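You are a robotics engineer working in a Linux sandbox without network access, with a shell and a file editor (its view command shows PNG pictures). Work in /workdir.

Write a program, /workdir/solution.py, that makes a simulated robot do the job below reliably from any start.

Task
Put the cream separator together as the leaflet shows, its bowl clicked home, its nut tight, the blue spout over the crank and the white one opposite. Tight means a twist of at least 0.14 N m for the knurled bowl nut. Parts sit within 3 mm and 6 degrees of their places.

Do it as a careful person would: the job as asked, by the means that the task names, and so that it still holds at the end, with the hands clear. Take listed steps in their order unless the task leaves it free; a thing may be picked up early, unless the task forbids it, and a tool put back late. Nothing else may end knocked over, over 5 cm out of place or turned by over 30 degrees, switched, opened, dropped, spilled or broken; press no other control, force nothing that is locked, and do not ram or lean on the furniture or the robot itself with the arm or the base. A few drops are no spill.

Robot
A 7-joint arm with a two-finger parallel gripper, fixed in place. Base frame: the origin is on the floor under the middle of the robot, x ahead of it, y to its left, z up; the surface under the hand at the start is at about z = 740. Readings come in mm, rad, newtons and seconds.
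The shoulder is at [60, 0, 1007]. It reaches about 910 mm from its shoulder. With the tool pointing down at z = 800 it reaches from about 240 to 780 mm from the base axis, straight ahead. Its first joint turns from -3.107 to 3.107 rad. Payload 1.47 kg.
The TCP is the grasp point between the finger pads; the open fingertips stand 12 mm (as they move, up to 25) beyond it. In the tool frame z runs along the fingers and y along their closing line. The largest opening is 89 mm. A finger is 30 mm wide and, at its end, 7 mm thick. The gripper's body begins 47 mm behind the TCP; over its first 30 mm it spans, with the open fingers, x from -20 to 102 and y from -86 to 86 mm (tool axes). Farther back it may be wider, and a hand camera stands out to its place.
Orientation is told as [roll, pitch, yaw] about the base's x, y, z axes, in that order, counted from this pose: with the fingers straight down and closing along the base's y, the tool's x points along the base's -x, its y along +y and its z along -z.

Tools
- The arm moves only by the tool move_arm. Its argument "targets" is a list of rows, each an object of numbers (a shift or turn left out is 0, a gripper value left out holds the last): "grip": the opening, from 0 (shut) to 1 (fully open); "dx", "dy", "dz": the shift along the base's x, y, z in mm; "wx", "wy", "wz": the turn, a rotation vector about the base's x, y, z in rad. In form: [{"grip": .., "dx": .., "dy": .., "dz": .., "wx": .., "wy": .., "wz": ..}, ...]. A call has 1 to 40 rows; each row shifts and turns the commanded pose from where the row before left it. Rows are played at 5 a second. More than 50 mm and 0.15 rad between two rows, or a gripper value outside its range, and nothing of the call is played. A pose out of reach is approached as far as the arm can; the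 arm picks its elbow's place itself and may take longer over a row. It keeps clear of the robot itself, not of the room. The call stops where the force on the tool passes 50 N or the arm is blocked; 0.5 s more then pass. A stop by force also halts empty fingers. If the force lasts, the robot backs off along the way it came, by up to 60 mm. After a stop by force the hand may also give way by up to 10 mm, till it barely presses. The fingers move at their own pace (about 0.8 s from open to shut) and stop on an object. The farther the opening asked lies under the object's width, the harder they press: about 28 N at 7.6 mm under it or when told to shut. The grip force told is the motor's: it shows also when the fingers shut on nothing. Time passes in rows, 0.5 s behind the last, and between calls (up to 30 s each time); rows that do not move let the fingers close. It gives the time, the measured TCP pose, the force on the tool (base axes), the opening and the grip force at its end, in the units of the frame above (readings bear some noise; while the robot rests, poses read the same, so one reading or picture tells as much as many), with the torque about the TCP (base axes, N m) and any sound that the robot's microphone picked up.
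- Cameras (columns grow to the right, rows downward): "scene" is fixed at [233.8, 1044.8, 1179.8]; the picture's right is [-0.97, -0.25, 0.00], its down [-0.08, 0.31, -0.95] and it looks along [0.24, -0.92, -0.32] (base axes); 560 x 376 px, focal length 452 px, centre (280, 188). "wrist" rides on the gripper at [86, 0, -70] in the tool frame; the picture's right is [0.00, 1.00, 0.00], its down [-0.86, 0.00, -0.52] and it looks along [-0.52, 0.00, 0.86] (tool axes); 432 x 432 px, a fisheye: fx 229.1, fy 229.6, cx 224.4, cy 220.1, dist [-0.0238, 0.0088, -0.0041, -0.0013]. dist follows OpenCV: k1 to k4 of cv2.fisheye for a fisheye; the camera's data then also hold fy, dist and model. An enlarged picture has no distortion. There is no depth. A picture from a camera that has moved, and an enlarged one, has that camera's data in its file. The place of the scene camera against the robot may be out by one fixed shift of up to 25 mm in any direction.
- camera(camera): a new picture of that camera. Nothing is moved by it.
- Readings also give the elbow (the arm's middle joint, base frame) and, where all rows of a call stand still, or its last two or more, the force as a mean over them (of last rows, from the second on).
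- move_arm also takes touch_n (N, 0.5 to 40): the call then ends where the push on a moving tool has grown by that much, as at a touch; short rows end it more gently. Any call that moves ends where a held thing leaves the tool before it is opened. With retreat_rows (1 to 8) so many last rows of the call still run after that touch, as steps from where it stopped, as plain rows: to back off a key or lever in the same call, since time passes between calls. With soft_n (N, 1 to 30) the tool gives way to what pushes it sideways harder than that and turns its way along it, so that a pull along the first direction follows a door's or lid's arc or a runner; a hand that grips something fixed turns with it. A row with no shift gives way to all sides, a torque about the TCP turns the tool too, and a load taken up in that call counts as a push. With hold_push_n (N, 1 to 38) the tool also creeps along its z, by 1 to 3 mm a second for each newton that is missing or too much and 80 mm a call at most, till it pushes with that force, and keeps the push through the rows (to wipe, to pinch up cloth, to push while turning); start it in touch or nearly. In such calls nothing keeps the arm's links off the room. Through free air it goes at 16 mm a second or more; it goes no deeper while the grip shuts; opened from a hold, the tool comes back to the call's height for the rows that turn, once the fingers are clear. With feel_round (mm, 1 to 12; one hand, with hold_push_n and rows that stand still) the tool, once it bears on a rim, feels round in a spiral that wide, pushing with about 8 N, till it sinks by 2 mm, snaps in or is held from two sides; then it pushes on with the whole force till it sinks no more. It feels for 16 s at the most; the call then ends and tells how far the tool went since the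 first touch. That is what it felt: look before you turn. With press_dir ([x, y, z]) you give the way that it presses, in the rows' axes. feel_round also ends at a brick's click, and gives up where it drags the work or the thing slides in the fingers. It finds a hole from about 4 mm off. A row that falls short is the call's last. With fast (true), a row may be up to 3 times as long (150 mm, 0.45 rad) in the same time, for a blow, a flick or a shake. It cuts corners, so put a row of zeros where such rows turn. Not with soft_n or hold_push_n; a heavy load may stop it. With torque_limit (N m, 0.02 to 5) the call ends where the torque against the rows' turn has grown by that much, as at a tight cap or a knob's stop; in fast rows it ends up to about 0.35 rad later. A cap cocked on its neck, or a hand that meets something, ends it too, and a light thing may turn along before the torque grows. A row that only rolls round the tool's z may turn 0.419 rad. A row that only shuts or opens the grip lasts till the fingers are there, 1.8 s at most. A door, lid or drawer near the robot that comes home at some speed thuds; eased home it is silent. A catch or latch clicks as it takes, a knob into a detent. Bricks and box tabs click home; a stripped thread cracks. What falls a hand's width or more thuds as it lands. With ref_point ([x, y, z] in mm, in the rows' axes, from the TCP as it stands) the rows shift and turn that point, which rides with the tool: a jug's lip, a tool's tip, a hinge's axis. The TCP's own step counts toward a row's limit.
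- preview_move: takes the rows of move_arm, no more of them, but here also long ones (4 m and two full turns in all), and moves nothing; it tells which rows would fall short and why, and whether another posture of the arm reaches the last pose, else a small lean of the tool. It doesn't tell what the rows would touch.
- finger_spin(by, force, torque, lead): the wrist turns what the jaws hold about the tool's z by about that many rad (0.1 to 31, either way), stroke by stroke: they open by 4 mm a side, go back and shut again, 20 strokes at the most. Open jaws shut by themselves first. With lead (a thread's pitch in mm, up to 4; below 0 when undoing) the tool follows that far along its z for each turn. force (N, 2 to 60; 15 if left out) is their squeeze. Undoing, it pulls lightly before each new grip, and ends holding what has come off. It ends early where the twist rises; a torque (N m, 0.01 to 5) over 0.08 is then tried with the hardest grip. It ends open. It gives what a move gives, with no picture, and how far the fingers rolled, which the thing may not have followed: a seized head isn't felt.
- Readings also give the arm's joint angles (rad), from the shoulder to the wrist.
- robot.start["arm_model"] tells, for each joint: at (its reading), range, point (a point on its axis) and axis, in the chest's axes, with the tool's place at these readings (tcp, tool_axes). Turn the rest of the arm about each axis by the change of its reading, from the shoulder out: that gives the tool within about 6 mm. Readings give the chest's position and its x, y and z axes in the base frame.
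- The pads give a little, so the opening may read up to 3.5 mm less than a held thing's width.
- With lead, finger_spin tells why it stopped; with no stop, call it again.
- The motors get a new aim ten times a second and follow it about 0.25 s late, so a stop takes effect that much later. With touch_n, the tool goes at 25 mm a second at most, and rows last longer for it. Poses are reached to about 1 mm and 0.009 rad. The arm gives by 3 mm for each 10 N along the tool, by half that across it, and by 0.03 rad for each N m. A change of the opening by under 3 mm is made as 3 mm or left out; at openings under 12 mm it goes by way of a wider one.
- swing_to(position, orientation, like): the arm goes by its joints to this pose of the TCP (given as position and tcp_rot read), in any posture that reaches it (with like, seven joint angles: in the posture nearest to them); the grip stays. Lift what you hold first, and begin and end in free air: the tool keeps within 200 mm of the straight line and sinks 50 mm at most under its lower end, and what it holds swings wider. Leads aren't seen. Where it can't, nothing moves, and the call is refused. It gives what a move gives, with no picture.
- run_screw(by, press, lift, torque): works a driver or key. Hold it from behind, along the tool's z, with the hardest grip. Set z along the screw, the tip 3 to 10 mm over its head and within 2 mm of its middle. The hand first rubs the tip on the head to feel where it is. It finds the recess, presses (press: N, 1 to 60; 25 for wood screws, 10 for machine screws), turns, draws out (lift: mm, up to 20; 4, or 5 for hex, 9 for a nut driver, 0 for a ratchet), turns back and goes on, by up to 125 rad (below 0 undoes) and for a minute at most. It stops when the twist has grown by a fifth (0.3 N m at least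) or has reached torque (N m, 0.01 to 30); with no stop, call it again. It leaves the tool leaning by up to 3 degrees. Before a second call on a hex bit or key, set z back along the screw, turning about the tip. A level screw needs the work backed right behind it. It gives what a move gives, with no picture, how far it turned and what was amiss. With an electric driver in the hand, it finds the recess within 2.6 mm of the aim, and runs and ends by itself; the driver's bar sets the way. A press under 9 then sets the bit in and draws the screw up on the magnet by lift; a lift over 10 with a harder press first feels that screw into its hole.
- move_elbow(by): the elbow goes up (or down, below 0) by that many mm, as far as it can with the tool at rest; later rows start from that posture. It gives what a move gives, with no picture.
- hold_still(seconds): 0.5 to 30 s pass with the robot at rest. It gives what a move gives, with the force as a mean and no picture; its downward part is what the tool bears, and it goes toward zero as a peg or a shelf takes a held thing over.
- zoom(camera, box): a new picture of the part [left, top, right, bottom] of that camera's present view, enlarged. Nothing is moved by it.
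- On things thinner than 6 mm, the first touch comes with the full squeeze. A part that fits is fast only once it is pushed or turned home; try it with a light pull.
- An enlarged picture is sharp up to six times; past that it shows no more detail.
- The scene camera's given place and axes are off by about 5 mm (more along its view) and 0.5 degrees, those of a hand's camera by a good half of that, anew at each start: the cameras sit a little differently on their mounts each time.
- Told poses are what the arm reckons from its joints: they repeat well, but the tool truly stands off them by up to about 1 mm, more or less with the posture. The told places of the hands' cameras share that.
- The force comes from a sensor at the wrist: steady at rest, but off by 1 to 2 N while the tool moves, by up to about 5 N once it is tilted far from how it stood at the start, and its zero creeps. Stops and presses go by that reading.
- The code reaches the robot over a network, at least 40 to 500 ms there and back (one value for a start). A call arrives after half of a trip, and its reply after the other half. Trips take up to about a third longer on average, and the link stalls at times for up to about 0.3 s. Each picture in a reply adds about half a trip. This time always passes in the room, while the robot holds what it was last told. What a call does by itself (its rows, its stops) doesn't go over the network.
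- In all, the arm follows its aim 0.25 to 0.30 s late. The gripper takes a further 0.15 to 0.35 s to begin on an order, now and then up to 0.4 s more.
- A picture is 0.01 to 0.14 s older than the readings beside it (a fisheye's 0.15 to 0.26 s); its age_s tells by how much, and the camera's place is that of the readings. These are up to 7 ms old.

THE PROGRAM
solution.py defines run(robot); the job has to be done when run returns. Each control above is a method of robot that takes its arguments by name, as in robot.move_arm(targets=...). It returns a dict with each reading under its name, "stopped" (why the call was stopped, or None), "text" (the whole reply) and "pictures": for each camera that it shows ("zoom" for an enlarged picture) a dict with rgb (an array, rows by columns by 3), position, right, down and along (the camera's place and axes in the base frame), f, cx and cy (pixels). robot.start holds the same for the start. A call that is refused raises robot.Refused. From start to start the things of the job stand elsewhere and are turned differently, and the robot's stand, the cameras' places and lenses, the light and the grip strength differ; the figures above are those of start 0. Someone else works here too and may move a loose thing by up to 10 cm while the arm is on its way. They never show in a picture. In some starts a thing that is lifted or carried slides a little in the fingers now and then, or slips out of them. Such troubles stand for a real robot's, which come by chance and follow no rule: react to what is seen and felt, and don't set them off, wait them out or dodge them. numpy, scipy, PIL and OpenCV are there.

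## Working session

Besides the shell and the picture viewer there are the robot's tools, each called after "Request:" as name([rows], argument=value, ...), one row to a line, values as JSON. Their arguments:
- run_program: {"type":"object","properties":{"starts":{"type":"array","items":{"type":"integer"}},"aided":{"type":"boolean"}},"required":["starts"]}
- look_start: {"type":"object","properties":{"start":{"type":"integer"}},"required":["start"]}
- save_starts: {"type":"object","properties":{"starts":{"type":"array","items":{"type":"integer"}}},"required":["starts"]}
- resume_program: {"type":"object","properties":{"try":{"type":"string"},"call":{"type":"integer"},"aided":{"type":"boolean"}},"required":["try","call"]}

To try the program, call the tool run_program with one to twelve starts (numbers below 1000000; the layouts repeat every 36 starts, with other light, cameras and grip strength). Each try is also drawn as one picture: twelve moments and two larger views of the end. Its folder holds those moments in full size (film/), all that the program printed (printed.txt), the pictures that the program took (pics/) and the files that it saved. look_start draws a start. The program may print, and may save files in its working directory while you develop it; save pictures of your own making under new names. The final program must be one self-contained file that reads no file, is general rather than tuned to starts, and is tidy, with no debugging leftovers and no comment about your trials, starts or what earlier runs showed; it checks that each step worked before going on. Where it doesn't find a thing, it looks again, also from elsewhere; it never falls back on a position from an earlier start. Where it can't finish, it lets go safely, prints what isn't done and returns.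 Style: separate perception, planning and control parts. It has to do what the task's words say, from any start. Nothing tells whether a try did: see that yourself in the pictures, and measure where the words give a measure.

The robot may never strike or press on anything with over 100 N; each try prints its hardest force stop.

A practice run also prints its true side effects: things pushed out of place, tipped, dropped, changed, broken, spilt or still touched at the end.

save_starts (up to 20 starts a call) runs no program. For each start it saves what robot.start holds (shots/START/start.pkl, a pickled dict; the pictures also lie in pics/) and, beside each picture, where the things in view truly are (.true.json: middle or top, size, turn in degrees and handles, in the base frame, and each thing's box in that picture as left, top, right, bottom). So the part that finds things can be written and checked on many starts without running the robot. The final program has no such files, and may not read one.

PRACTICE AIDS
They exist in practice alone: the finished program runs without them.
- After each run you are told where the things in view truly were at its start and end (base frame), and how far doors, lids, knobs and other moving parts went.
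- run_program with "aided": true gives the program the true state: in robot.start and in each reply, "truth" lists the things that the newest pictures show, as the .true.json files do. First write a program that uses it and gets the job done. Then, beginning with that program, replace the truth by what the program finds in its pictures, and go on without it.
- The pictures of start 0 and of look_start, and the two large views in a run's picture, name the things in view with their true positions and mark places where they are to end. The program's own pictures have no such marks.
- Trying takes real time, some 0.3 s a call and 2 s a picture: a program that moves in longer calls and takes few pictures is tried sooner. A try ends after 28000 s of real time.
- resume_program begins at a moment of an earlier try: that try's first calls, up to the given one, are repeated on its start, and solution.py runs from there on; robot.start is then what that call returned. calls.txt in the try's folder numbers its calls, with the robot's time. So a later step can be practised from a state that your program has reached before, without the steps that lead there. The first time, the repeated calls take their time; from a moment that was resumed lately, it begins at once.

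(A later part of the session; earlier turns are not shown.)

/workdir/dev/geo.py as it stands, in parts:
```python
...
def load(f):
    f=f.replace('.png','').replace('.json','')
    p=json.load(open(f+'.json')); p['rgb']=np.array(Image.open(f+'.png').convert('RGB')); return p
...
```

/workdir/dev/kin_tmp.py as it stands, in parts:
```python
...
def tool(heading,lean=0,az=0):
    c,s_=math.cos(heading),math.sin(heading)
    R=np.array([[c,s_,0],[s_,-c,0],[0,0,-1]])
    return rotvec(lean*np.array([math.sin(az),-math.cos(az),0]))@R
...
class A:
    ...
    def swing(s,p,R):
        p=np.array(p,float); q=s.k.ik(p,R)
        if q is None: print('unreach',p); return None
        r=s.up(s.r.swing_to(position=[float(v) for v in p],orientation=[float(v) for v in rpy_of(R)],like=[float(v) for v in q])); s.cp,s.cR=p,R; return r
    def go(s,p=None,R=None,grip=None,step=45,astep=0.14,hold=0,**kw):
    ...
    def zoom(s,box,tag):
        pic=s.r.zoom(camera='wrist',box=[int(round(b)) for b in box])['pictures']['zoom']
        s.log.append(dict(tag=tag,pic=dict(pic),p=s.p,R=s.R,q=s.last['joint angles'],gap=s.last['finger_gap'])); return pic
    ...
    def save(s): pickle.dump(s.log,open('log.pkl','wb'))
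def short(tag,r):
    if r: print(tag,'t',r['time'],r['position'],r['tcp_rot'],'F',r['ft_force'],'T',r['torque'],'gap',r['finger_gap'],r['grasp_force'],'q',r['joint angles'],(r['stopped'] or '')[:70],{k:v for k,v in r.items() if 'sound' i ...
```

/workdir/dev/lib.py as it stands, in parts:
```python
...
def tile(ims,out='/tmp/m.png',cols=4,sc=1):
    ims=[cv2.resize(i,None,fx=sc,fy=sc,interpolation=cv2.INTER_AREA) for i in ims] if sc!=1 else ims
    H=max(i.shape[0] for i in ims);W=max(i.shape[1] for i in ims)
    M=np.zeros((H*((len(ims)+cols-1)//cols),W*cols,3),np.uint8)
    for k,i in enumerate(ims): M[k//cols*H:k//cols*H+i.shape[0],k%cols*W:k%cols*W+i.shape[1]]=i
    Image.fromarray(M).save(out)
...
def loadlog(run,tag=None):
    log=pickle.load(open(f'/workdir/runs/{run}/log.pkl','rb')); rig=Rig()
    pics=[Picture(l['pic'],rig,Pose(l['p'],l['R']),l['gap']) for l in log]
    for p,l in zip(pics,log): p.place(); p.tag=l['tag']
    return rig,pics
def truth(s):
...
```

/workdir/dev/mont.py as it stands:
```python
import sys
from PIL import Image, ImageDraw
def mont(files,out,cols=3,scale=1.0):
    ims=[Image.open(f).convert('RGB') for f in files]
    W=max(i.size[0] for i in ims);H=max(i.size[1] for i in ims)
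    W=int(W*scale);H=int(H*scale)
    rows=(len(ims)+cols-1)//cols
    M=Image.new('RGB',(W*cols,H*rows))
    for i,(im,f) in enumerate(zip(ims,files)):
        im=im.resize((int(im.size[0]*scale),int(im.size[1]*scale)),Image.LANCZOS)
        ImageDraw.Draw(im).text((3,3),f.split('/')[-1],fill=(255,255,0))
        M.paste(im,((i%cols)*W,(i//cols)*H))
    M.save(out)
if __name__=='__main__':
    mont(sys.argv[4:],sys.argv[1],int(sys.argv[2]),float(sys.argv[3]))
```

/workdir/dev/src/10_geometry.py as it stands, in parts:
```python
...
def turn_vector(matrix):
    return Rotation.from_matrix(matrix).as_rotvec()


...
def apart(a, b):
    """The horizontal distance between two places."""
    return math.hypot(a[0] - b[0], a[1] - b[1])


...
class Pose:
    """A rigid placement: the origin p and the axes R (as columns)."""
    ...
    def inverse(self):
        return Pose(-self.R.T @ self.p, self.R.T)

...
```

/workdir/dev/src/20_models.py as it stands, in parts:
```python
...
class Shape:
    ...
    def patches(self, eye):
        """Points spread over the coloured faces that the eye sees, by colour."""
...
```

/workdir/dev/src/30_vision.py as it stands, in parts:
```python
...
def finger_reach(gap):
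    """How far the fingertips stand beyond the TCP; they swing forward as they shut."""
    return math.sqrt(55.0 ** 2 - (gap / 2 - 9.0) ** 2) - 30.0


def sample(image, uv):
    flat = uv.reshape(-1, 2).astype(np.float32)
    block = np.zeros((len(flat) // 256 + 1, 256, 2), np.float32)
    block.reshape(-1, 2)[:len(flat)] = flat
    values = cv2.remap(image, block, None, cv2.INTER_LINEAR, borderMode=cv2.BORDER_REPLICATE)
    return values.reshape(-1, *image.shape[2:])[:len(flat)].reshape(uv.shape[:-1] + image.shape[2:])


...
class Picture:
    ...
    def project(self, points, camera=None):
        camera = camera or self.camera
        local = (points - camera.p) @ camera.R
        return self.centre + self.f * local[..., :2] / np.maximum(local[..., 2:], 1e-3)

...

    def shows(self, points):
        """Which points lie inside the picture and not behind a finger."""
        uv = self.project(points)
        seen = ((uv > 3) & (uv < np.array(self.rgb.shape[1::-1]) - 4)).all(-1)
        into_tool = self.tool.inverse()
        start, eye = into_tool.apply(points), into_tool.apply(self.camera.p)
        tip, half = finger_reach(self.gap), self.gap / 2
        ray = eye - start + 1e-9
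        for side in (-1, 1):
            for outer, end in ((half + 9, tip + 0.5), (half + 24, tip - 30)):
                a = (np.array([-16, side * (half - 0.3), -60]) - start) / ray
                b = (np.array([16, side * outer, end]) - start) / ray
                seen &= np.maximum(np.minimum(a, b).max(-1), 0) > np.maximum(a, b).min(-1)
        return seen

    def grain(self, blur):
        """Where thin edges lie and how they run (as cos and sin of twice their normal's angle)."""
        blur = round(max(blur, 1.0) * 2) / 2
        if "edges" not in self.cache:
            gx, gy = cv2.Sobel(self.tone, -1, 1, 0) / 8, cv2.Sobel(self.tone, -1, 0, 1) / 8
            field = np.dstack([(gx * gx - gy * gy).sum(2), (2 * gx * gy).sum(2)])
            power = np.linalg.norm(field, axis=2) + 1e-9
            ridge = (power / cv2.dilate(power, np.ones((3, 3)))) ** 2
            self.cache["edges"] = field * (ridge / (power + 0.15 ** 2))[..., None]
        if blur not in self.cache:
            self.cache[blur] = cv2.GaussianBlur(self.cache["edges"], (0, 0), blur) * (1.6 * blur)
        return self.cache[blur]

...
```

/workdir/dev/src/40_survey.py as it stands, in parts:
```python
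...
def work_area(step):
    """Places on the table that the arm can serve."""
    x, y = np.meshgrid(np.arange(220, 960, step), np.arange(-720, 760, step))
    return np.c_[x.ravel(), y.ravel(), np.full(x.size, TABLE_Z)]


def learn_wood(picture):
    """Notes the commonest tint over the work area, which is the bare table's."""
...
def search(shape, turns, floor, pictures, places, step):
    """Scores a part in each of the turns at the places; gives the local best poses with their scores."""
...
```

View /workdir/start0/pics/000_scene.png

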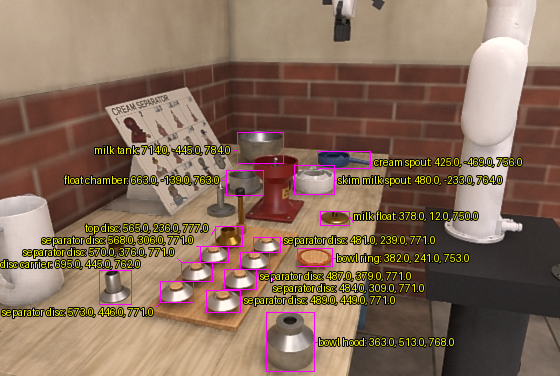

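```bash
cd /workdir; cat > /tmp/v.py <<'E'
exec(open('dev/lib.py').read())
import sys
rig,pics=loadlog(sys.argv[1])
print([p.rgb.shape for p in pics])
tile([p.rgb for p in pics],'/tmp/m.png',4,0.62)
E
python3 /tmp/v.py 008_start1; ls runs; ls pics | head; nproc
```

```text
[(432, 432, 3), (432, 432, 3), (432, 432, 3), (432, 432, 3), (432, 432, 3), (432, 432, 3), (432, 432, 3), (432, 432, 3), (432, 432, 3), (432, 432, 3), (432, 432, 3)]
002_start0
003_start0
004_start0
005_start0
006_start0
007_start0
008_start0
008_start1
008_start2
008_start3
008_start4
008_start5
008_start6
008_start7
008_start8
008_start9
2
```

View /tmp/m.png

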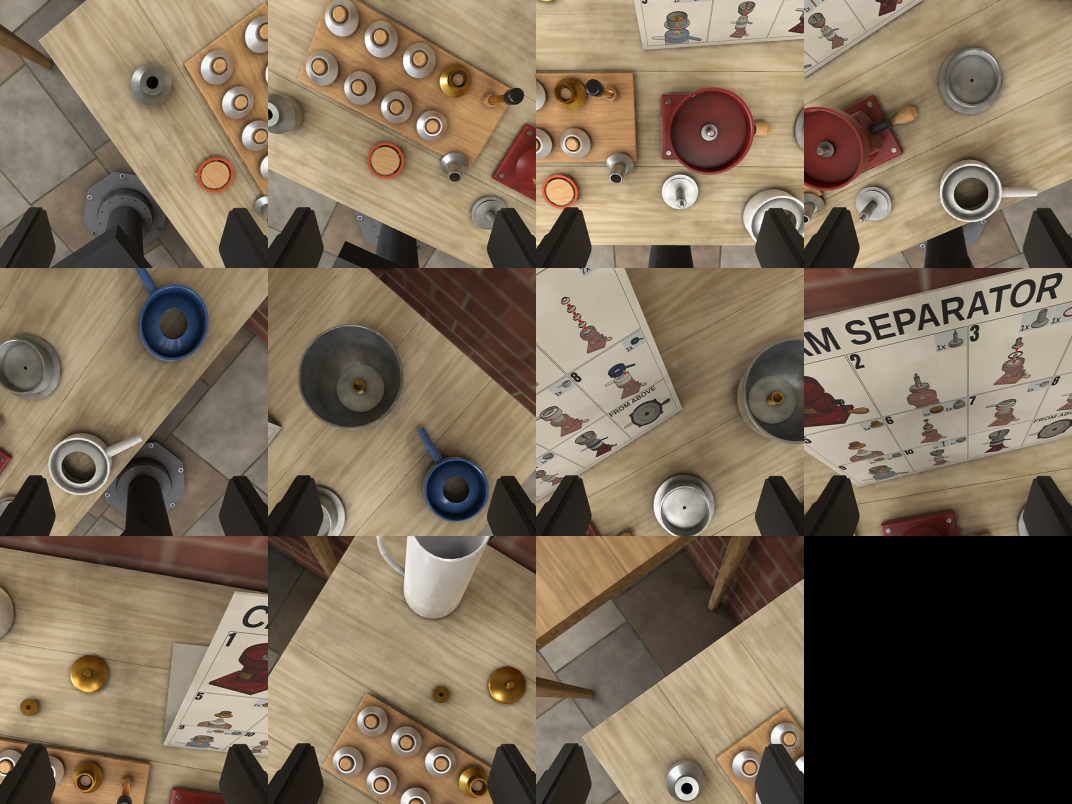

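```bash
cd /workdir; ls shots/0/pics; python3 dev/mont.py /tmp/m.png 4 0.62 $(for s in $(seq 0 19); do ls shots/$s/pics/*scene.png; done)
```

```text
000_scene.json
000_scene.png
000_scene.true.json
000_wrist.json
000_wrist.png
000_wrist.true.json
```

View /tmp/m.png

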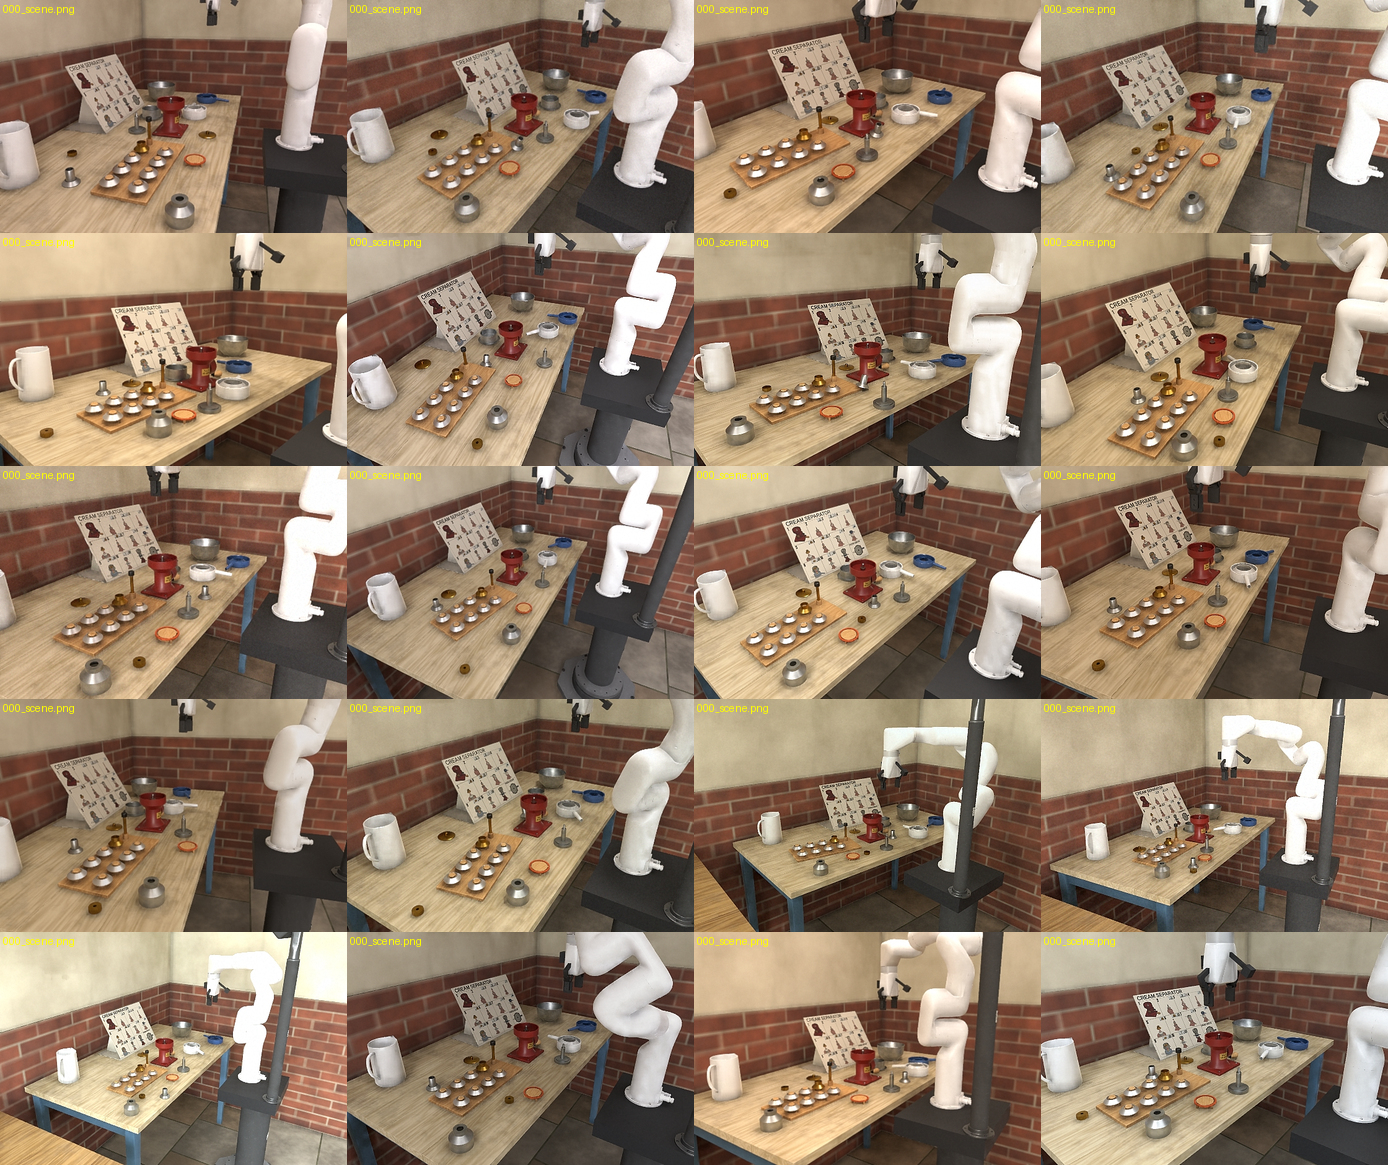

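```bash
cd /workdir; cp dev/kin_tmp.py solution.py; cat >> solution.py <<'E'
def run(robot):
    a=A(robot)
    sc=robot.start['pictures']['scene']; C=np.array(sc['position'])
    P=np.array([400,480,1130.])
    az=math.atan2(C[1]-P[1],C[0]-P[0])
    def shot(tag):
        c=np.array([sc['right'],sc['down'],sc['along']])@(P+[0,0,70]-C)
        u,v=sc['cx']+sc['f']*c[0]/c[2],sc['cy']+sc['f']*c[1]/c[2]; h=sc['f']*125/c[2]
        box=[max(0,u-h),max(0,v-h),min(560,u+h),min(376,v+h)]
        pic=robot.zoom(camera='scene',box=[int(b) for b in box])['pictures']['zoom']
        a.log.append(dict(tag=tag,pic=dict(pic),p=a.p,R=a.R,gap=a.last['finger_gap']))
    P[2]=980
    a.swing([480,0,1160],tool(0))
    a.swing(P+[0,0,100],tool(az-math.pi))
    a.go(P)
    for g in (1,0.65,0.35,0.1):
        short('g',a.go(grip=g,hold=4)); shot('front')
    a.swing(P,tool(az-math.pi/2)); shot('side')
    a.go(grip=1,hold=4); shot('side')
    a.save()
E
```

```text
(no output)
```

Request:
run_program(starts=[0])

```text
start 0: the program ran to its end; ended at 29 s after 15 calls; force stops 0; side effects: none; picture: runs/009_start0/film.png
truly, at the start (base frame, mm): bowl ring middle [382.0, 241.0, 753.0], turned -85.0 degrees; disc carrier middle [695.0, 445.0, 762.0], turned 166.0 degrees; separator disc middle [489.0, 449.0, 771.0], turned -92.0 degrees; separator disc middle [487.0, 379.0, 771.0], turned -92.0 degrees; separator disc middle [484.0, 309.0, 771.0], turned -92.0 degrees; separator disc middle [481.0, 239.0, 771.0], turned -92.0 degrees; separator disc middle [573.0, 446.0, 771.0], turned -92.0 degrees; separator disc middle [570.0, 376.0, 771.0], turned -92.0 degrees; separator disc middle [568.0, 306.0, 771.0], turned -92.0 degrees; top disc middle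 [565.0, 236.0, 777.0], turned -92.0 degrees; bowl hood middle [363.0, 513.0, 768.0], turned -34.0 degrees; skim milk spout middle [480.0, -233.0, 764.0], turned 102.0 degrees; cream spout middle [425.0, -469.0, 756.0], turned 175.0 degrees; float chamber middle [663.0, -139.0, 763.0], turned -8.0 degrees; milk float middle [378.0, 12.0, 750.0], turned 79.0 degrees; milk tank middle [714.0, -445.0, 784.0], turned 153.0 degrees
truly, at the end (base frame, mm): bowl ring middle [382.0, 241.0, 753.0], turned -85.0 degrees; disc carrier middle [695.0, 445.0, 762.0], turned 166.0 degrees; separator disc middle [489.0, 449.0, 771.0], turned -92.0 degrees; separator disc middle [487.0, 379.0, 771.0], turned -92.0 degrees; separator disc middle [484.0, 309.0, 771.0], turned -92.0 degrees; separator disc middle [481.0, 239.0, 771.0], turned -92.0 degrees; separator disc middle [573.0, 446.0, 771.0], turned -92.0 degrees; separator disc middle [570.0, 376.0, 771.0], turned -92.0 degrees; separator disc middle [568.0, 306.0, 771.0], turned -92.0 degrees; top disc middle [565.0, 236.0, 777.0], turned -92.0 degrees; bowl hood middle [363.0, 513.0, 768.0], turned -34.0 degrees; skim milk spout middle [480.0, -233.0, 764.0], turned 102.0 degrees; cream spout middle [425.0, -469.0, 756.0], turned 175.0 degrees; float chamber middle [663.0, -139.0, 763.0], turned -8.0 degrees; milk float middle [378.0, 12.0, 750.0], turned 79.0 degrees; milk tank middle [714.0, -445.0, 784.0], turned 153.0 degrees
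g t 11.2 [399.9, 479.8, 980.4] [0.002, -0.002, 1.855] F [0.2, -0.2, 0.0] T [0.02, 0.03, 0.0] gap 88.8 0.0 q [0.942, 0.398, 0.014, 1.478, -0.003, 1.264, 2.243]  {}
g t 14.4 [400.0, 479.8, 980.4] [0.002, -0.002, 1.855] F [0.0, -0.1, 0.1] T [0.02, 0.0, 0.0] gap 58.0 0.0 q [0.942, 0.398, 0.014, 1.478, -0.003, 1.264, 2.243]  {}
g t 17.6 [399.9, 479.8, 980.4] [0.002, -0.002, 1.855] F [0.0, 0.1, 0.0] T [-0.02, 0.01, 0.0] gap 30.8 0.0 q [0.942, 0.398, 0.014, 1.478, -0.003, 1.264, 2.243]  {}
g t 20.6 [399.9, 479.8, 980.4] [0.002, -0.002, 1.855] F [-0.1, -0.1, -0.1] T [0.01, -0.01, 0.0] gap 8.1 0.0 q [0.942, 0.398, 0.014, 1.478, -0.003, 1.264, 2.243]  {}
```

```bash
cd /workdir; cat > /tmp/v.py <<'E'
exec(open('dev/lib.py').read())
log=pickle.load(open('runs/009_start0/log.pkl','rb'))
ims=[]
for l in log:
    p=l['pic']; A=np.array([p['right'],p['down'],p['along']]); C=np.array(p['position'])
    a=np.arange(-125,125,0.5); z=np.arange(-170,40,0.5); aa,zz=np.meshgrid(a,z)
    loc=np.stack([0*aa,aa,zz] if l['tag']=='front' else [aa,0*aa,zz],-1)
    c=(loc@l['R'].T+l['p']-C)@A.T
    uv=(np.array([p['cx'],p['cy']])-0.5+p['f']*c[...,:2]/c[...,2:]).astype(np.float32)
    im=cv2.remap(np.asarray(p['rgb']),uv,None,cv2.INTER_LINEAR)
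    im=(255*(im/255.)**0.6).astype(np.uint8)
    for k in range(-120,121,20):
        cv2.line(im,((k+125)*2,0),((k+125)*2,419),(0,255,0) if k==0 else (255,255,0),1) if k%40==0 else None
    for k in range(-160,41,20): cv2.line(im,(0,(k+170)*2),(499,(k+170)*2),(0,255,0) if k==0 else (255,255,0),1) if k%40==0 else None
    ims.append(im)
tile(ims,'/tmp/m.png',3)
E
python3 /tmp/v.py
```

```text
(no output)
```

View /tmp/m.png

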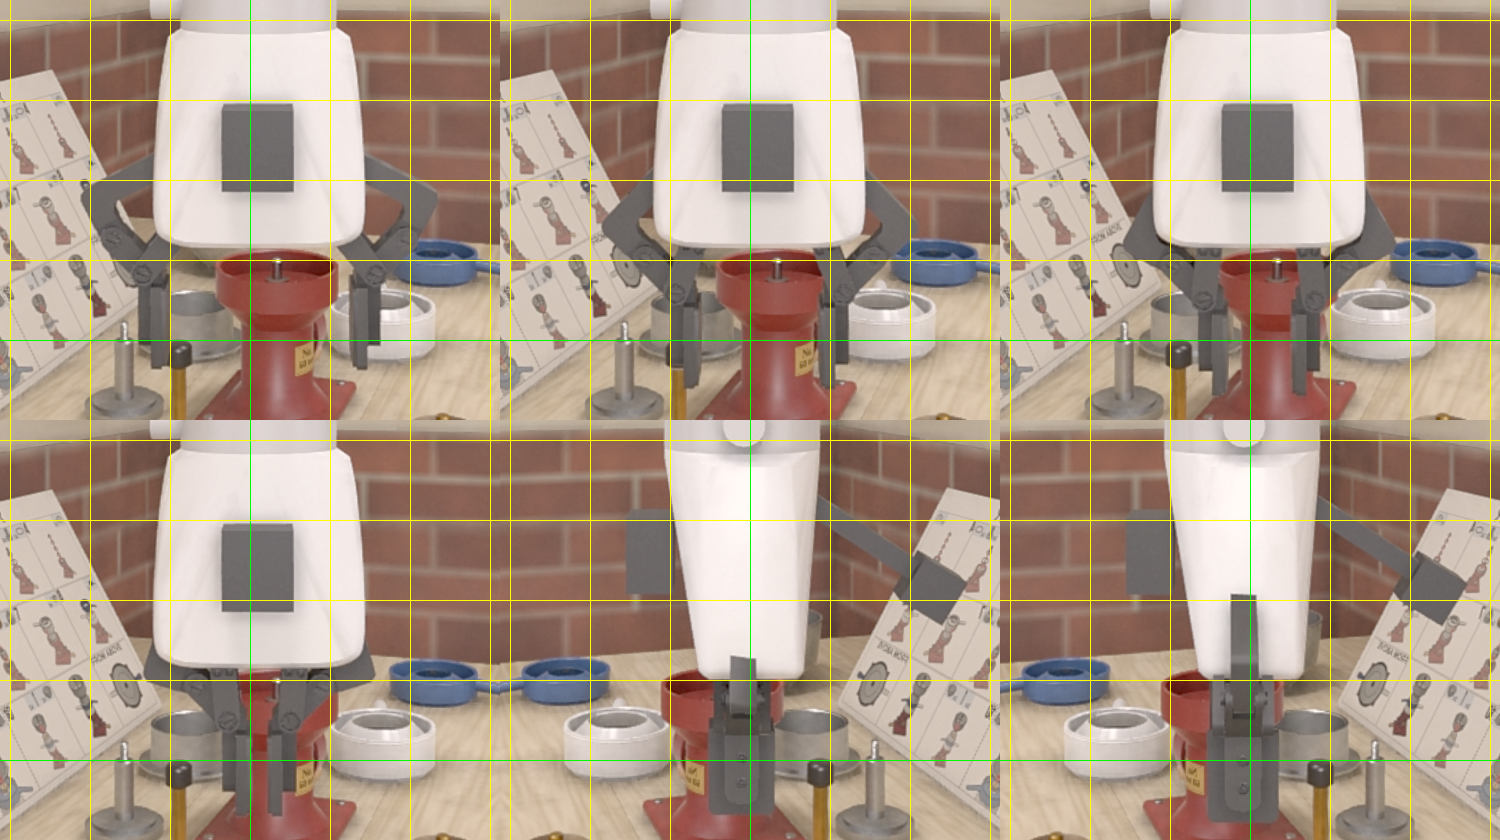

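```bash
cd /workdir
cat > /tmp/t.py <<'E'
exec(open('dev/lib.py').read())
import sys
def blob(shape, floor, pictures, places):
    pt=shape.patches(np.array([0, 0, 1000.0]))
    colour = shape.colours[[i for i,c in enumerate(shape.colours) if c][-1]]
    spots=pt[colour]; spots = spots[::max(1, len(spots) // 10)] + UP * (floor - TABLE_Z)
    a=np.arange(8)*math.pi/4
    around=np.c_[(shape.radius+8)*np.cos(a),(shape.radius+8)*np.sin(a),np.full(8,spots[:,2].mean())]
    best = np.zeros(len(places))
    for picture in pictures:
        near = np.flatnonzero(picture.shows(places + spots.mean(0)))
        v=lambda s: sample(picture.colour(colour), picture.project(places[near, None] + s)).mean(1)
        best[near] = np.maximum(best[near], v(spots)-v(around))
    return best
for s in range(10):
    rig,pics=loadlog(f'008_start{s}'); t0=time.time()
    for p in pics: learn_wood(p)
    T=truth(s); pl=work_area(4.0); out=[]
    for n,sh in SHAPES.items():
        fl=TABLE_Z+REST_HEIGHT.get(n,0); b=blob(sh,fl,pics,pl)
        tv=[b[np.hypot(*(pl[:,:2]-t[1][:2]).T)<4].max() for t in T if t[0]==n]
        out.append('%s %s/%d'%(n[:5],'%.2f'%min(tv) if tv else '-',(b>0.4).sum()))
    print(s,' '.join(out),'%.1f'%(time.time()-t0))
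E
python3 /tmp/t.py
```

```text
0 body -/139 base -/848 ring 0.98/8 carri 0.40/1596 disc 0.43/1455 top d 0.94/93 hood 0.70/1659 nut -/190 white 0.68/286 blue  0.90/79 chamb 0.97/1192 float 1.00/146 tank 0.44/496 plug -/813 jug -/71 6.3
1 body -/97 base -/843 ring 0.94/9 carri 0.63/1432 disc 0.55/1416 top d 0.89/81 hood 0.88/1610 nut -/176 white 0.88/312 blue  0.88/82 chamb 0.86/1324 float 1.00/179 tank 0.45/492 plug -/907 jug -/105 5.8
2 body -/135 base -/959 ring 0.77/7 carri 0.57/1494 disc 0.49/1417 top d 0.86/94 hood 0.75/1683 nut -/212 white 0.92/221 blue  1.00/102 chamb 0.87/1325 float 0.99/186 tank 0.40/540 plug -/853 jug -/60 5.7
3 body -/129 base -/863 ring 0.59/10 carri 0.45/1454 disc 0.40/1372 top d 0.91/81 hood 0.68/1685 nut -/158 white 0.56/177 blue  0.76/69 chamb 0.84/1141 float 1.00/184 tank 0.44/436 plug -/788 jug -/47 5.8
4 body -/103 base -/884 ring 0.92/8 carri 0.36/1443 disc 0.52/1289 top d 0.95/60 hood 0.79/1536 nut -/194 white 0.92/177 blue  0.89/83 chamb 0.84/1035 float 0.99/171 tank 0.44/421 plug -/714 jug -/64 5.4
5 body -/109 base -/819 ring 0.89/9 carri 0.48/1497 disc 0.32/1311 top d 0.83/82 hood 0.86/1439 nut -/166 white 0.58/232 blue  0.67/64 chamb 0.79/1101 float 0.95/150 tank 0.38/355 plug -/776 jug -/49 5.5
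6 body -/135 base -/923 ring 0.80/5 carri 0.24/1419 disc 0.36/1380 top d 0.88/105 hood 0.70/1734 nut -/198 white 0.67/263 blue  0.84/75 chamb 0.83/1430 float 1.00/170 tank 0.48/485 plug -/817 jug -/62 5.4
7 body -/109 base -/786 ring 0.72/8 carri 0.40/1347 disc 0.61/1295 top d 0.96/92 hood 0.81/1524 nut -/207 white 0.75/292 blue  0.88/89 chamb 0.92/1297 float 0.94/153 tank 0.36/360 plug -/824 jug -/54 5.5
8 body -/116 base -/886 ring 0.93/8 carri 0.52/1658 disc 0.35/1478 top d 0.87/82 hood 0.68/1596 nut -/176 white 0.73/284 blue  0.84/98 chamb 0.90/1082 float 0.90/142 tank 0.53/439 plug -/826 jug -/71 5.6
9 body -/114 base -/714 ring 0.97/7 carri 0.52/1451 disc 0.53/1241 top d 0.91/59 hood 0.77/1368 nut -/135 white 0.89/315 blue  0.96/70 chamb 0.92/1088 float 1.00/141 tank 0.00/415 plug -/792 jug -/113 5.7
```

```bash
cd /workdir; python3 - <<'E'
import re
s=open('dev/src/30_vision.py').read()
old=s[s.index('    def shows(self, points):'):s.index('    def grain(self, blur):')]
new='''    def finger_depths(self):
        """For each pixel, how far along the view a finger is met."""
        if "fingers" not in self.cache:
            rows, columns = np.mgrid[:self.rgb.shape[0]:2, :self.rgb.shape[1]:2]
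            camera = self.tool.inverse() @ self.camera
            rays = np.dstack([(np.dstack([columns, rows]) - self.centre) / self.f, np.ones(rows.shape)]) @ camera.R.T
            tip, half, depths = finger_reach(self.gap), self.gap / 2, np.full(rows.shape, 1e4, np.float32)
            for side in (-1, 1):
                for outer, end in ((half + 9, tip + 0.5), (half + 24, tip - 30)):
                    a = (np.array([-16, side * (half - 0.3), -60]) - camera.p) / (rays + 1e-9)
                    b = (np.array([16, side * outer, end]) - camera.p) / (rays + 1e-9)
                    enter = np.minimum(a, b).max(-1)
                    depths = np.where(enter < np.maximum(a, b).min(-1), np.minimum(enter, depths), depths)
            depths = cv2.resize(cv2.erode(depths.astype(np.float32), np.ones((2, 2))), self.rgb.shape[1::-1],
                                interpolation=cv2.INTER_NEAREST)
            self.cache["fingers"] = np.pad(depths[4:-4, 4:-4], 4)
        return self.cache["fingers"]

    def shows(self, points):
        """Which points lie inside the picture and not behind a finger."""
        depth = (points - self.camera.p) @ self.camera.axis
        return (depth > 10) & (depth < sample(self.finger_depths(), self.project(points), cv2.INTER_NEAREST))

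'''
s=s.replace(old,new)
s=s.replace('''def sample(image, uv):''','''def sample(image, uv, method=cv2.INTER_LINEAR):''').replace("None, cv2.INTER_LINEAR, borderMode","None, method, borderMode")
s=s.replace("flat = uv.reshape(-1, 2).astype(np.float32)","flat = np.clip(uv.reshape(-1, 2), -9, 9999)")
open('dev/src/30_vision.py','w').write(s)
E
cat > /tmp/t.py <<'E'
exec(open('dev/lib.py').read())
import sys,cProfile
s=9
rig,pics=loadlog(f'008_start{s}'); t0=time.time()
for p in pics: learn_wood(p)
T=truth(s)
def go():
  for n in ('carrier','tank'):
    sh=SHAPES[n]
    fl=TABLE_Z+REST_HEIGHT.get(n,0); pl=work_area(5.0)
    r=search(sh,[np.eye(3)],fl,pics,pl,5.0)
    def lab(p):
        m=min(T,key=lambda t:apart(t[1],p.p)); return ('*' if m[0]==n else m[0][:4])+'%.0f'%apart(m[1],p.p) if apart(m[1],p.p)<45 else '%d,%d'%tuple(p.p[:2])
    print(' ',n,len(pl),' '.join('%.2f(%s)'%(sc,lab(p)) for p,sc in r[:9]),time.time()-t0)
cProfile.run('go()',sort='tottime')
tile([p.rgb for p in pics[4:7]],'/tmp/m.png',3); print([t[1] for t in T if t[0]=='tank'])
E
python3 /tmp/t.py | (head -22; tail -1)
```

```text
  carrier 43808 0.30(*1) 0.26(disc1) 0.25(disc1) 0.23(disc1) 0.23(disc1) 0.22(378,88) 0.22(disc1) 0.22(disc1) 0.21(disc0) 2.4402120113372803
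  tank 43808 0.35(*1) 0.12(whit4) 0.10(829,109) 0.10(956,-210) 0.10(261,-7) 0.09(828,-179) 0.09(841,148) 0.09(cham5) 0.08(226,500) 5.244217872619629
         1370169 function calls in 4.938 seconds

   Ordered by: internal time

   ncalls  tottime  percall  cumtime  percall filename:lineno(function)
    12840    1.489    0.000    1.489    0.000 30_vision.py:61(project)
      516    0.494    0.001    4.462    0.009 30_vision.py:159(match)
    36876    0.450    0.000    0.450    0.000 {method 'reduce' of 'numpy.ufunc' objects}
    10452    0.400    0.000    0.400    0.000 {remap}
     2388    0.386    0.000    0.477    0.000 20_models.py:16(hides)
     8064    0.288    0.000    1.303    0.000 30_vision.py:92(shows)
     1194    0.177    0.000    0.931    0.001 20_models.py:36(edges)
    14218    0.176    0.000    0.245    0.000 _index_tricks_impl.py:344(__getitem__)
        2    0.133    0.066    4.936    2.468 40_survey.py:40(search)
    19756    0.074    0.000    0.074    0.000 _methods.py:98(_clip)
    10452    0.067    0.000    0.576    0.000 30_vision.py:13(sample)
     1194    0.063    0.000    0.283    0.000 20_models.py:63(patches)
     1194    0.049    0.000    0.179    0.000 30_vision.py:97(grain)
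        2    0.043    0.021    0.043    0.021 {method 'sort' of 'numpy.ndarray' objects}
    12470    0.040    0.000    0.096    0.000 _linalg.py:2623(norm)
[array([ 689., -372.,  784.])]
```

View /tmp/m.png

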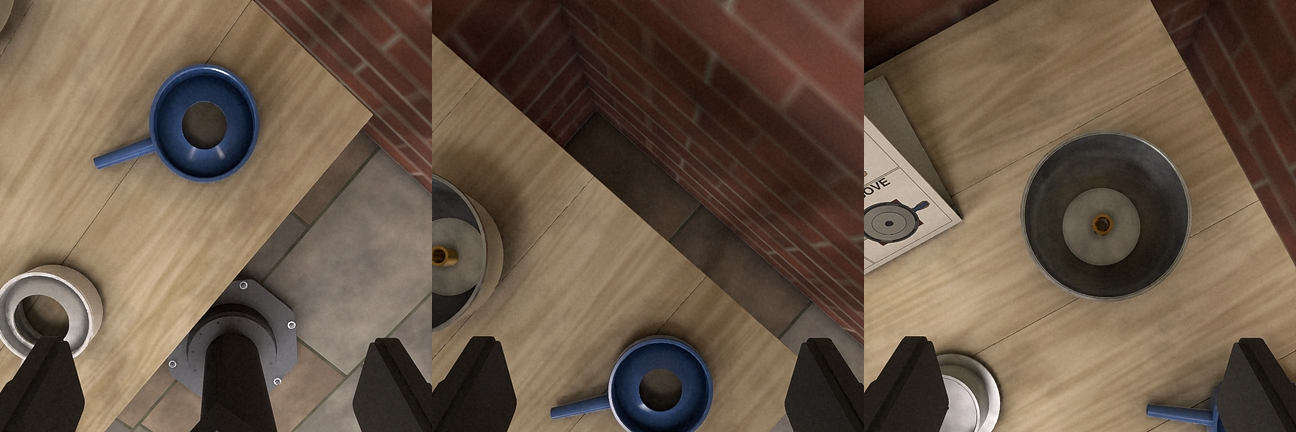

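```bash
cd /workdir; cat > /tmp/t.py <<'E'
exec(open('dev/lib.py').read())
for s in range(20):
    st=pickle.load(open(f'shots/{s}/start.pkl','rb')); w=st['pictures']['wrist']
    T=Pose(st['position'],Rotation.from_euler('xyz',st['tcp_rot']).as_matrix()@TOOL_DOWN)
    C=T.inverse()@Pose(w['position'],np.array([w['right'],w['down'],w['along']]).T)
    print(s,C.p,turn_vector(MOUNT.R.T@C.R)*1000,w['rgb'].shape,round(w['f']),round(w['cx']),round(w['cy']),T.p,np.array(st['tcp_rot']),np.array(st['chest position']),np.array(st['arm_model']['point'][1]))
print(st.keys(),w.keys()); print(st['arm_model']['range'])
E
python3 /tmp/t.py
```

```text
0 [ 86.86  -2.2  -70.27] [2.   0.74 2.  ] (432, 432, 3) 229 224 220 [ 418.4 -279.1 1160.6] [ 0. -0.  0.] [   0.    -0.1 1007. ] [60.  0.  0.]
1 [ 85.5  -1.6 -70.1] [ 2.19 -0.97  0.78] (432, 432, 3) 229 224 220 [ 368.3 -280.2 1081.2] [0. 0. 0.] [   0.    -0.  1007.1] [60.  0.  0.]
2 [ 87.1    1.33 -70.1 ] [-0.45 -0.15 -0.48] (432, 432, 3) 229 224 220 [ 390.   163.9 1137.1] [ 0.  0. -0.] [  -0.    -0.2 1007.2] [60.  0.  0.]
3 [ 86.6   2.  -70.3] [-1.08 -0.47 -0.02] (432, 432, 3) 229 224 220 [ 342.1  116.8 1157.4] [0. 0. 0.] [   0.1   -0.1 1007.3] [60.  0.  0.]
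4 [ 87.4  -1.7 -70.4] [ 0.58  0.71 -0.07] (432, 432, 3) 229 224 220 [ 390.9  -27.1 1101.3] [0. 0. 0.] [   0.    -0.2 1006.9] [60.  0.  0.]
5 [ 87.46  -1.61 -69.77] [-0.83  0.15 -0.22] (432, 432, 3) 229 224 220 [ 386.9   63.6 1147.2] [-0. -0. -0.] [  -0.1    0.1 1007.1] [60.  0.  0.]
6 [ 85.4  -1.4 -69.9] [ 0.67 -0.89  0.29] (432, 432, 3) 229 224 220 [ 411.4 -212.  1107.2] [0. 0. 0.] [  -0.   -0. 1007.] [60.  0.  0.]
7 [ 84.6   -0.73 -69.8 ] [ 0.09 -0.27  0.46] (432, 432, 3) 229 224 220 [ 391.7   -4.5 1065. ] [0. 0. 0.] [  -0.1   -0.  1007.1] [60.  0.  0.]
8 [ 88.6   0.2 -70.1] [-0.94 -1.11 -0.1 ] (432, 432, 3) 229 224 220 [ 430.5  189.2 1131. ] [0. 0. 0.] [  -0.1   -0.  1006.8] [60.  0.  0.]
9 [ 85.7   1.8 -70.1] [-0.36  1.02 -0.52] (432, 432, 3) 229 224 220 [ 384.7   72.6 1145.2] [0. 0. 0.] [   0.   -0. 1007.] [60.  0.  0.]
10 [ 86.76  -1.96 -69.98] [-0.61  1.17  0.2 ] (432, 432, 3) 229 224 220 [ 391.3    3.6 1166.1] [ 0. -0.  0.] [   0.2    0.1 1007. ] [60.  0.  0.]
11 [ 87.    2.1 -70.1] [ 0.72  0.91 -1.31] (432, 432, 3) 229 224 220 [ 445.5  246.3 1142.1] [0. 0. 0.] [   0.1   -0.1 1006.9] [60.  0.  0.]
12 [ 87.26  -1.36 -70.08] [ 1.69 -1.74 -1.91] (432, 432, 3) 229 224 220 [ 452.7  -91.4 1139.6] [ 0. -0.  0.] [  -0.1    0.  1007.1] [60.  0.  0.]
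13 [ 86.9  -1.1 -70.1] [-0.81  1.42 -0.62] (432, 432, 3) 229 224 220 [ 359.8 -186.3 1149.1] [0. 0. 0.] [  -0.    -0.1 1007.3] [60.  0.  0.]
14 [ 84.9    2.16 -70.  ] [ 0.   -1.19 -0.97] (432, 432, 3) 229 224 220 [ 393.8   92.4 1086.6] [ 0.  0. -0.] [   0.     0.  1006.8] [60.  0.  0.]
15 [ 86.34  -1.   -70.13] [ 1.   -0.02 -0.71] (432, 432, 3) 229 224 220 [ 384.    75.  1138.6] [0. 0. 0.] [  -0.    0. 1007.] [60.  0.  0.]
16 [ 86.4   -1.87 -69.9 ] [-0.58  0.91  0.29] (432, 432, 3) 229 224 220 [ 401.2 -231.6 1081.4] [ 0.  0. -0.] [  -0.1   -0.1 1007. ] [60.  0.  0.]
17 [ 84.56   1.27 -70.47] [2.36 0.39 0.5 ] (432, 432, 3) 229 224 220 [ 371.6  -33.4 1083. ] [ 0. -0.  0.] [  -0.1    0.1 1007. ] [60.  0.  0.]
18 [ 86.1  -2.  -69.9] [ 1.17  0.78 -1.67] (432, 432, 3) 229 224 220 [ 426.2 -180.7 1069.1] [0. 0. 0.] [   0.     0.1 1007. ] [60.  0.  0.]
19 [ 84.8    0.33 -70.1 ] [ 1.08  1.48 -2.71] (432, 432, 3) 229 224 220 [ 417.9  199.1 1063.3] [ 0.  0. -0.] [   0.1    0.1 1007. ] [60.  0.  0.]
dict_keys(['stopped', 'text', 'time', 'position', 'tcp_rot', 'ft_force', 'torque', 'finger_gap', 'grasp_force', 'joint angles', 'elbow', 'chest position', 'chest axes', 'pictures', 'arm_model']) dict_keys(['position', 'right', 'down', 'along', 'f', 'cx', 'cy', 'fy', 'dist', 'model', 'age_s', 'rgb'])
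[[-3.05433, 3.05433], [-2.02458, 2.05949], [-3.05433, 3.05433], [-0.05236, 3.15905], [-3.05433, 3.05433], [-1.65806, 3.10669], [-3.05433, 3.05433]]
```

```bash
cd /workdir; ls runs/009_start0 runs/009_start0/pics; cat runs/009_start0/calls.txt | cut -c1-200; df -h . | tail -1; du -sh runs; python3 - <<'E'
exec(open('dev/lib.py').read())
rig,pics=loadlog('007_start0')
print([(i,p.tag,p.rgb.shape[:2]) for i,p in enumerate(pics)])
tile([p.rgb for p in pics if p.tag in('ring','white','blue','plug')],'/tmp/m.png',5,0.7)
E
```

```text
runs/009_start0:
calls.txt
film
film.png
log.pkl
pics
printed.txt
solution.py

runs/009_start0/pics:
000_scene.json
000_scene.png
000_wrist.json
000_wrist.png
006_zoom.json
006_zoom.png
009_zoom.json
009_zoom.png
011_zoom.json
011_zoom.png
014_zoom.json
014_zoom.png
016_zoom.json
016_zoom.png
019_zoom.json
019_zoom.png
1 3.8 s swing_to
2 7.5 s swing_to
3 9.2 s move_arm
4 11.2 s move_arm
5 11.6 s zoom
6 14.4 s move_arm
7 14.8 s zoom
8 17.6 s move_arm
9 18.0 s zoom
10 20.6 s move_arm
11 21.0 s zoom
12 24.1 s swing_to
13 24.5 s zoom
14 27.9 s move_arm
15 28.2 s zoom
/dev/vda        252G  1.7G   80G   2% /
249M	runs
[(0, 'ovfar', (432, 432)), (1, 'ovnear', (432, 432)), (2, 'ovfar', (432, 432)), (3, 'ovnear', (432, 432)), (4, 'ovfar', (432, 432)), (5, 'ovnear', (432, 432)), (6, 'ovfar', (432, 432)), (7, 'ovnear', (432, 432)), (8, 'ovfar', (432, 432)), (9, 'ovnear', (432, 432)), (10, 'body', (432, 432)), (11, 'body', (432, 432)), (12, 'body', (432, 432)), (13, 'body', (432, 432)), (14, 'body', (432, 432)), (15, 'body', (432, 432)), (16, 'body', (432, 432)), (17, 'body', (432, 432)), (18, 'body', (432, 432)), (19, 'body', (432, 432)), (20, 'body', (432, 432)), (21, 'body', (432, 432)), (22, 'body', (432, 432)), (23, 'base', (432, 432)), (24, 'base', (432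, 432)), (25, 'base', (432, 432)), (26, 'base', (432, 432)), (27, 'plug', (432, 432)), (28, 'plug', (432, 432)), (29, 'plug', (432, 432)), (30, 'plug', (432, 432)), (31, 'top', (432, 432)), (32, 'top', (432, 432)), (33, 'top', (432, 432)), (34, 'top', (432, 432)), (35, 'disc', (432, 432)), (36, 'disc', (432, 432)), (37, 'disc', (432, 432)), (38, 'disc', (432, 432)), (39, 'ring', (432, 432)), (40, 'ring', (432, 432)), (41, 'ring', (432, 432)), (42, 'ring', (432, 432)), (43, 'hood', (432, 432)), (44, 'hood', (432, 432)), (45, 'hood', (432, 432)), (46, 'hood', (432, 432)), (47, 'carrier', (432, 432)), (48, 'carrier', (432, 432)), (49, 'carrier', (432, 432)), (50, 'carrier', (432, 432)), (51, 'nut', (432, 432)), (52, 'nut', (432, 432)), (53, 'nut', (432, 432)), (54, 'nut', (432, 432)), (55, 'float', (432, 432)), (56, 'float', (432, 432)), (57, 'float', (432, 432)), (58, 'float', (432, 432)), (59, 'white', (432, 432)), (60, 'white', (432, 432)), (61, 'white', (432, 432)), (62, 'white', (432, 432)), (63, 'blue', (432, 432)), (64, 'blue', (432, 432)), (65, 'blue', (432, 432)), (66, 'blue', (432, 432)), (67, 'chamber', (432, 432)), (68, 'chamber', (432, 432)), (69, 'chamber', (432, 432)), (70, 'chamber', (432, 432)), (71, 'tank', (432, 432)), (72, 'tank', (432, 432)), (73, 'tank', (432, 432)), (74, 'tank', (432, 432))]
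```

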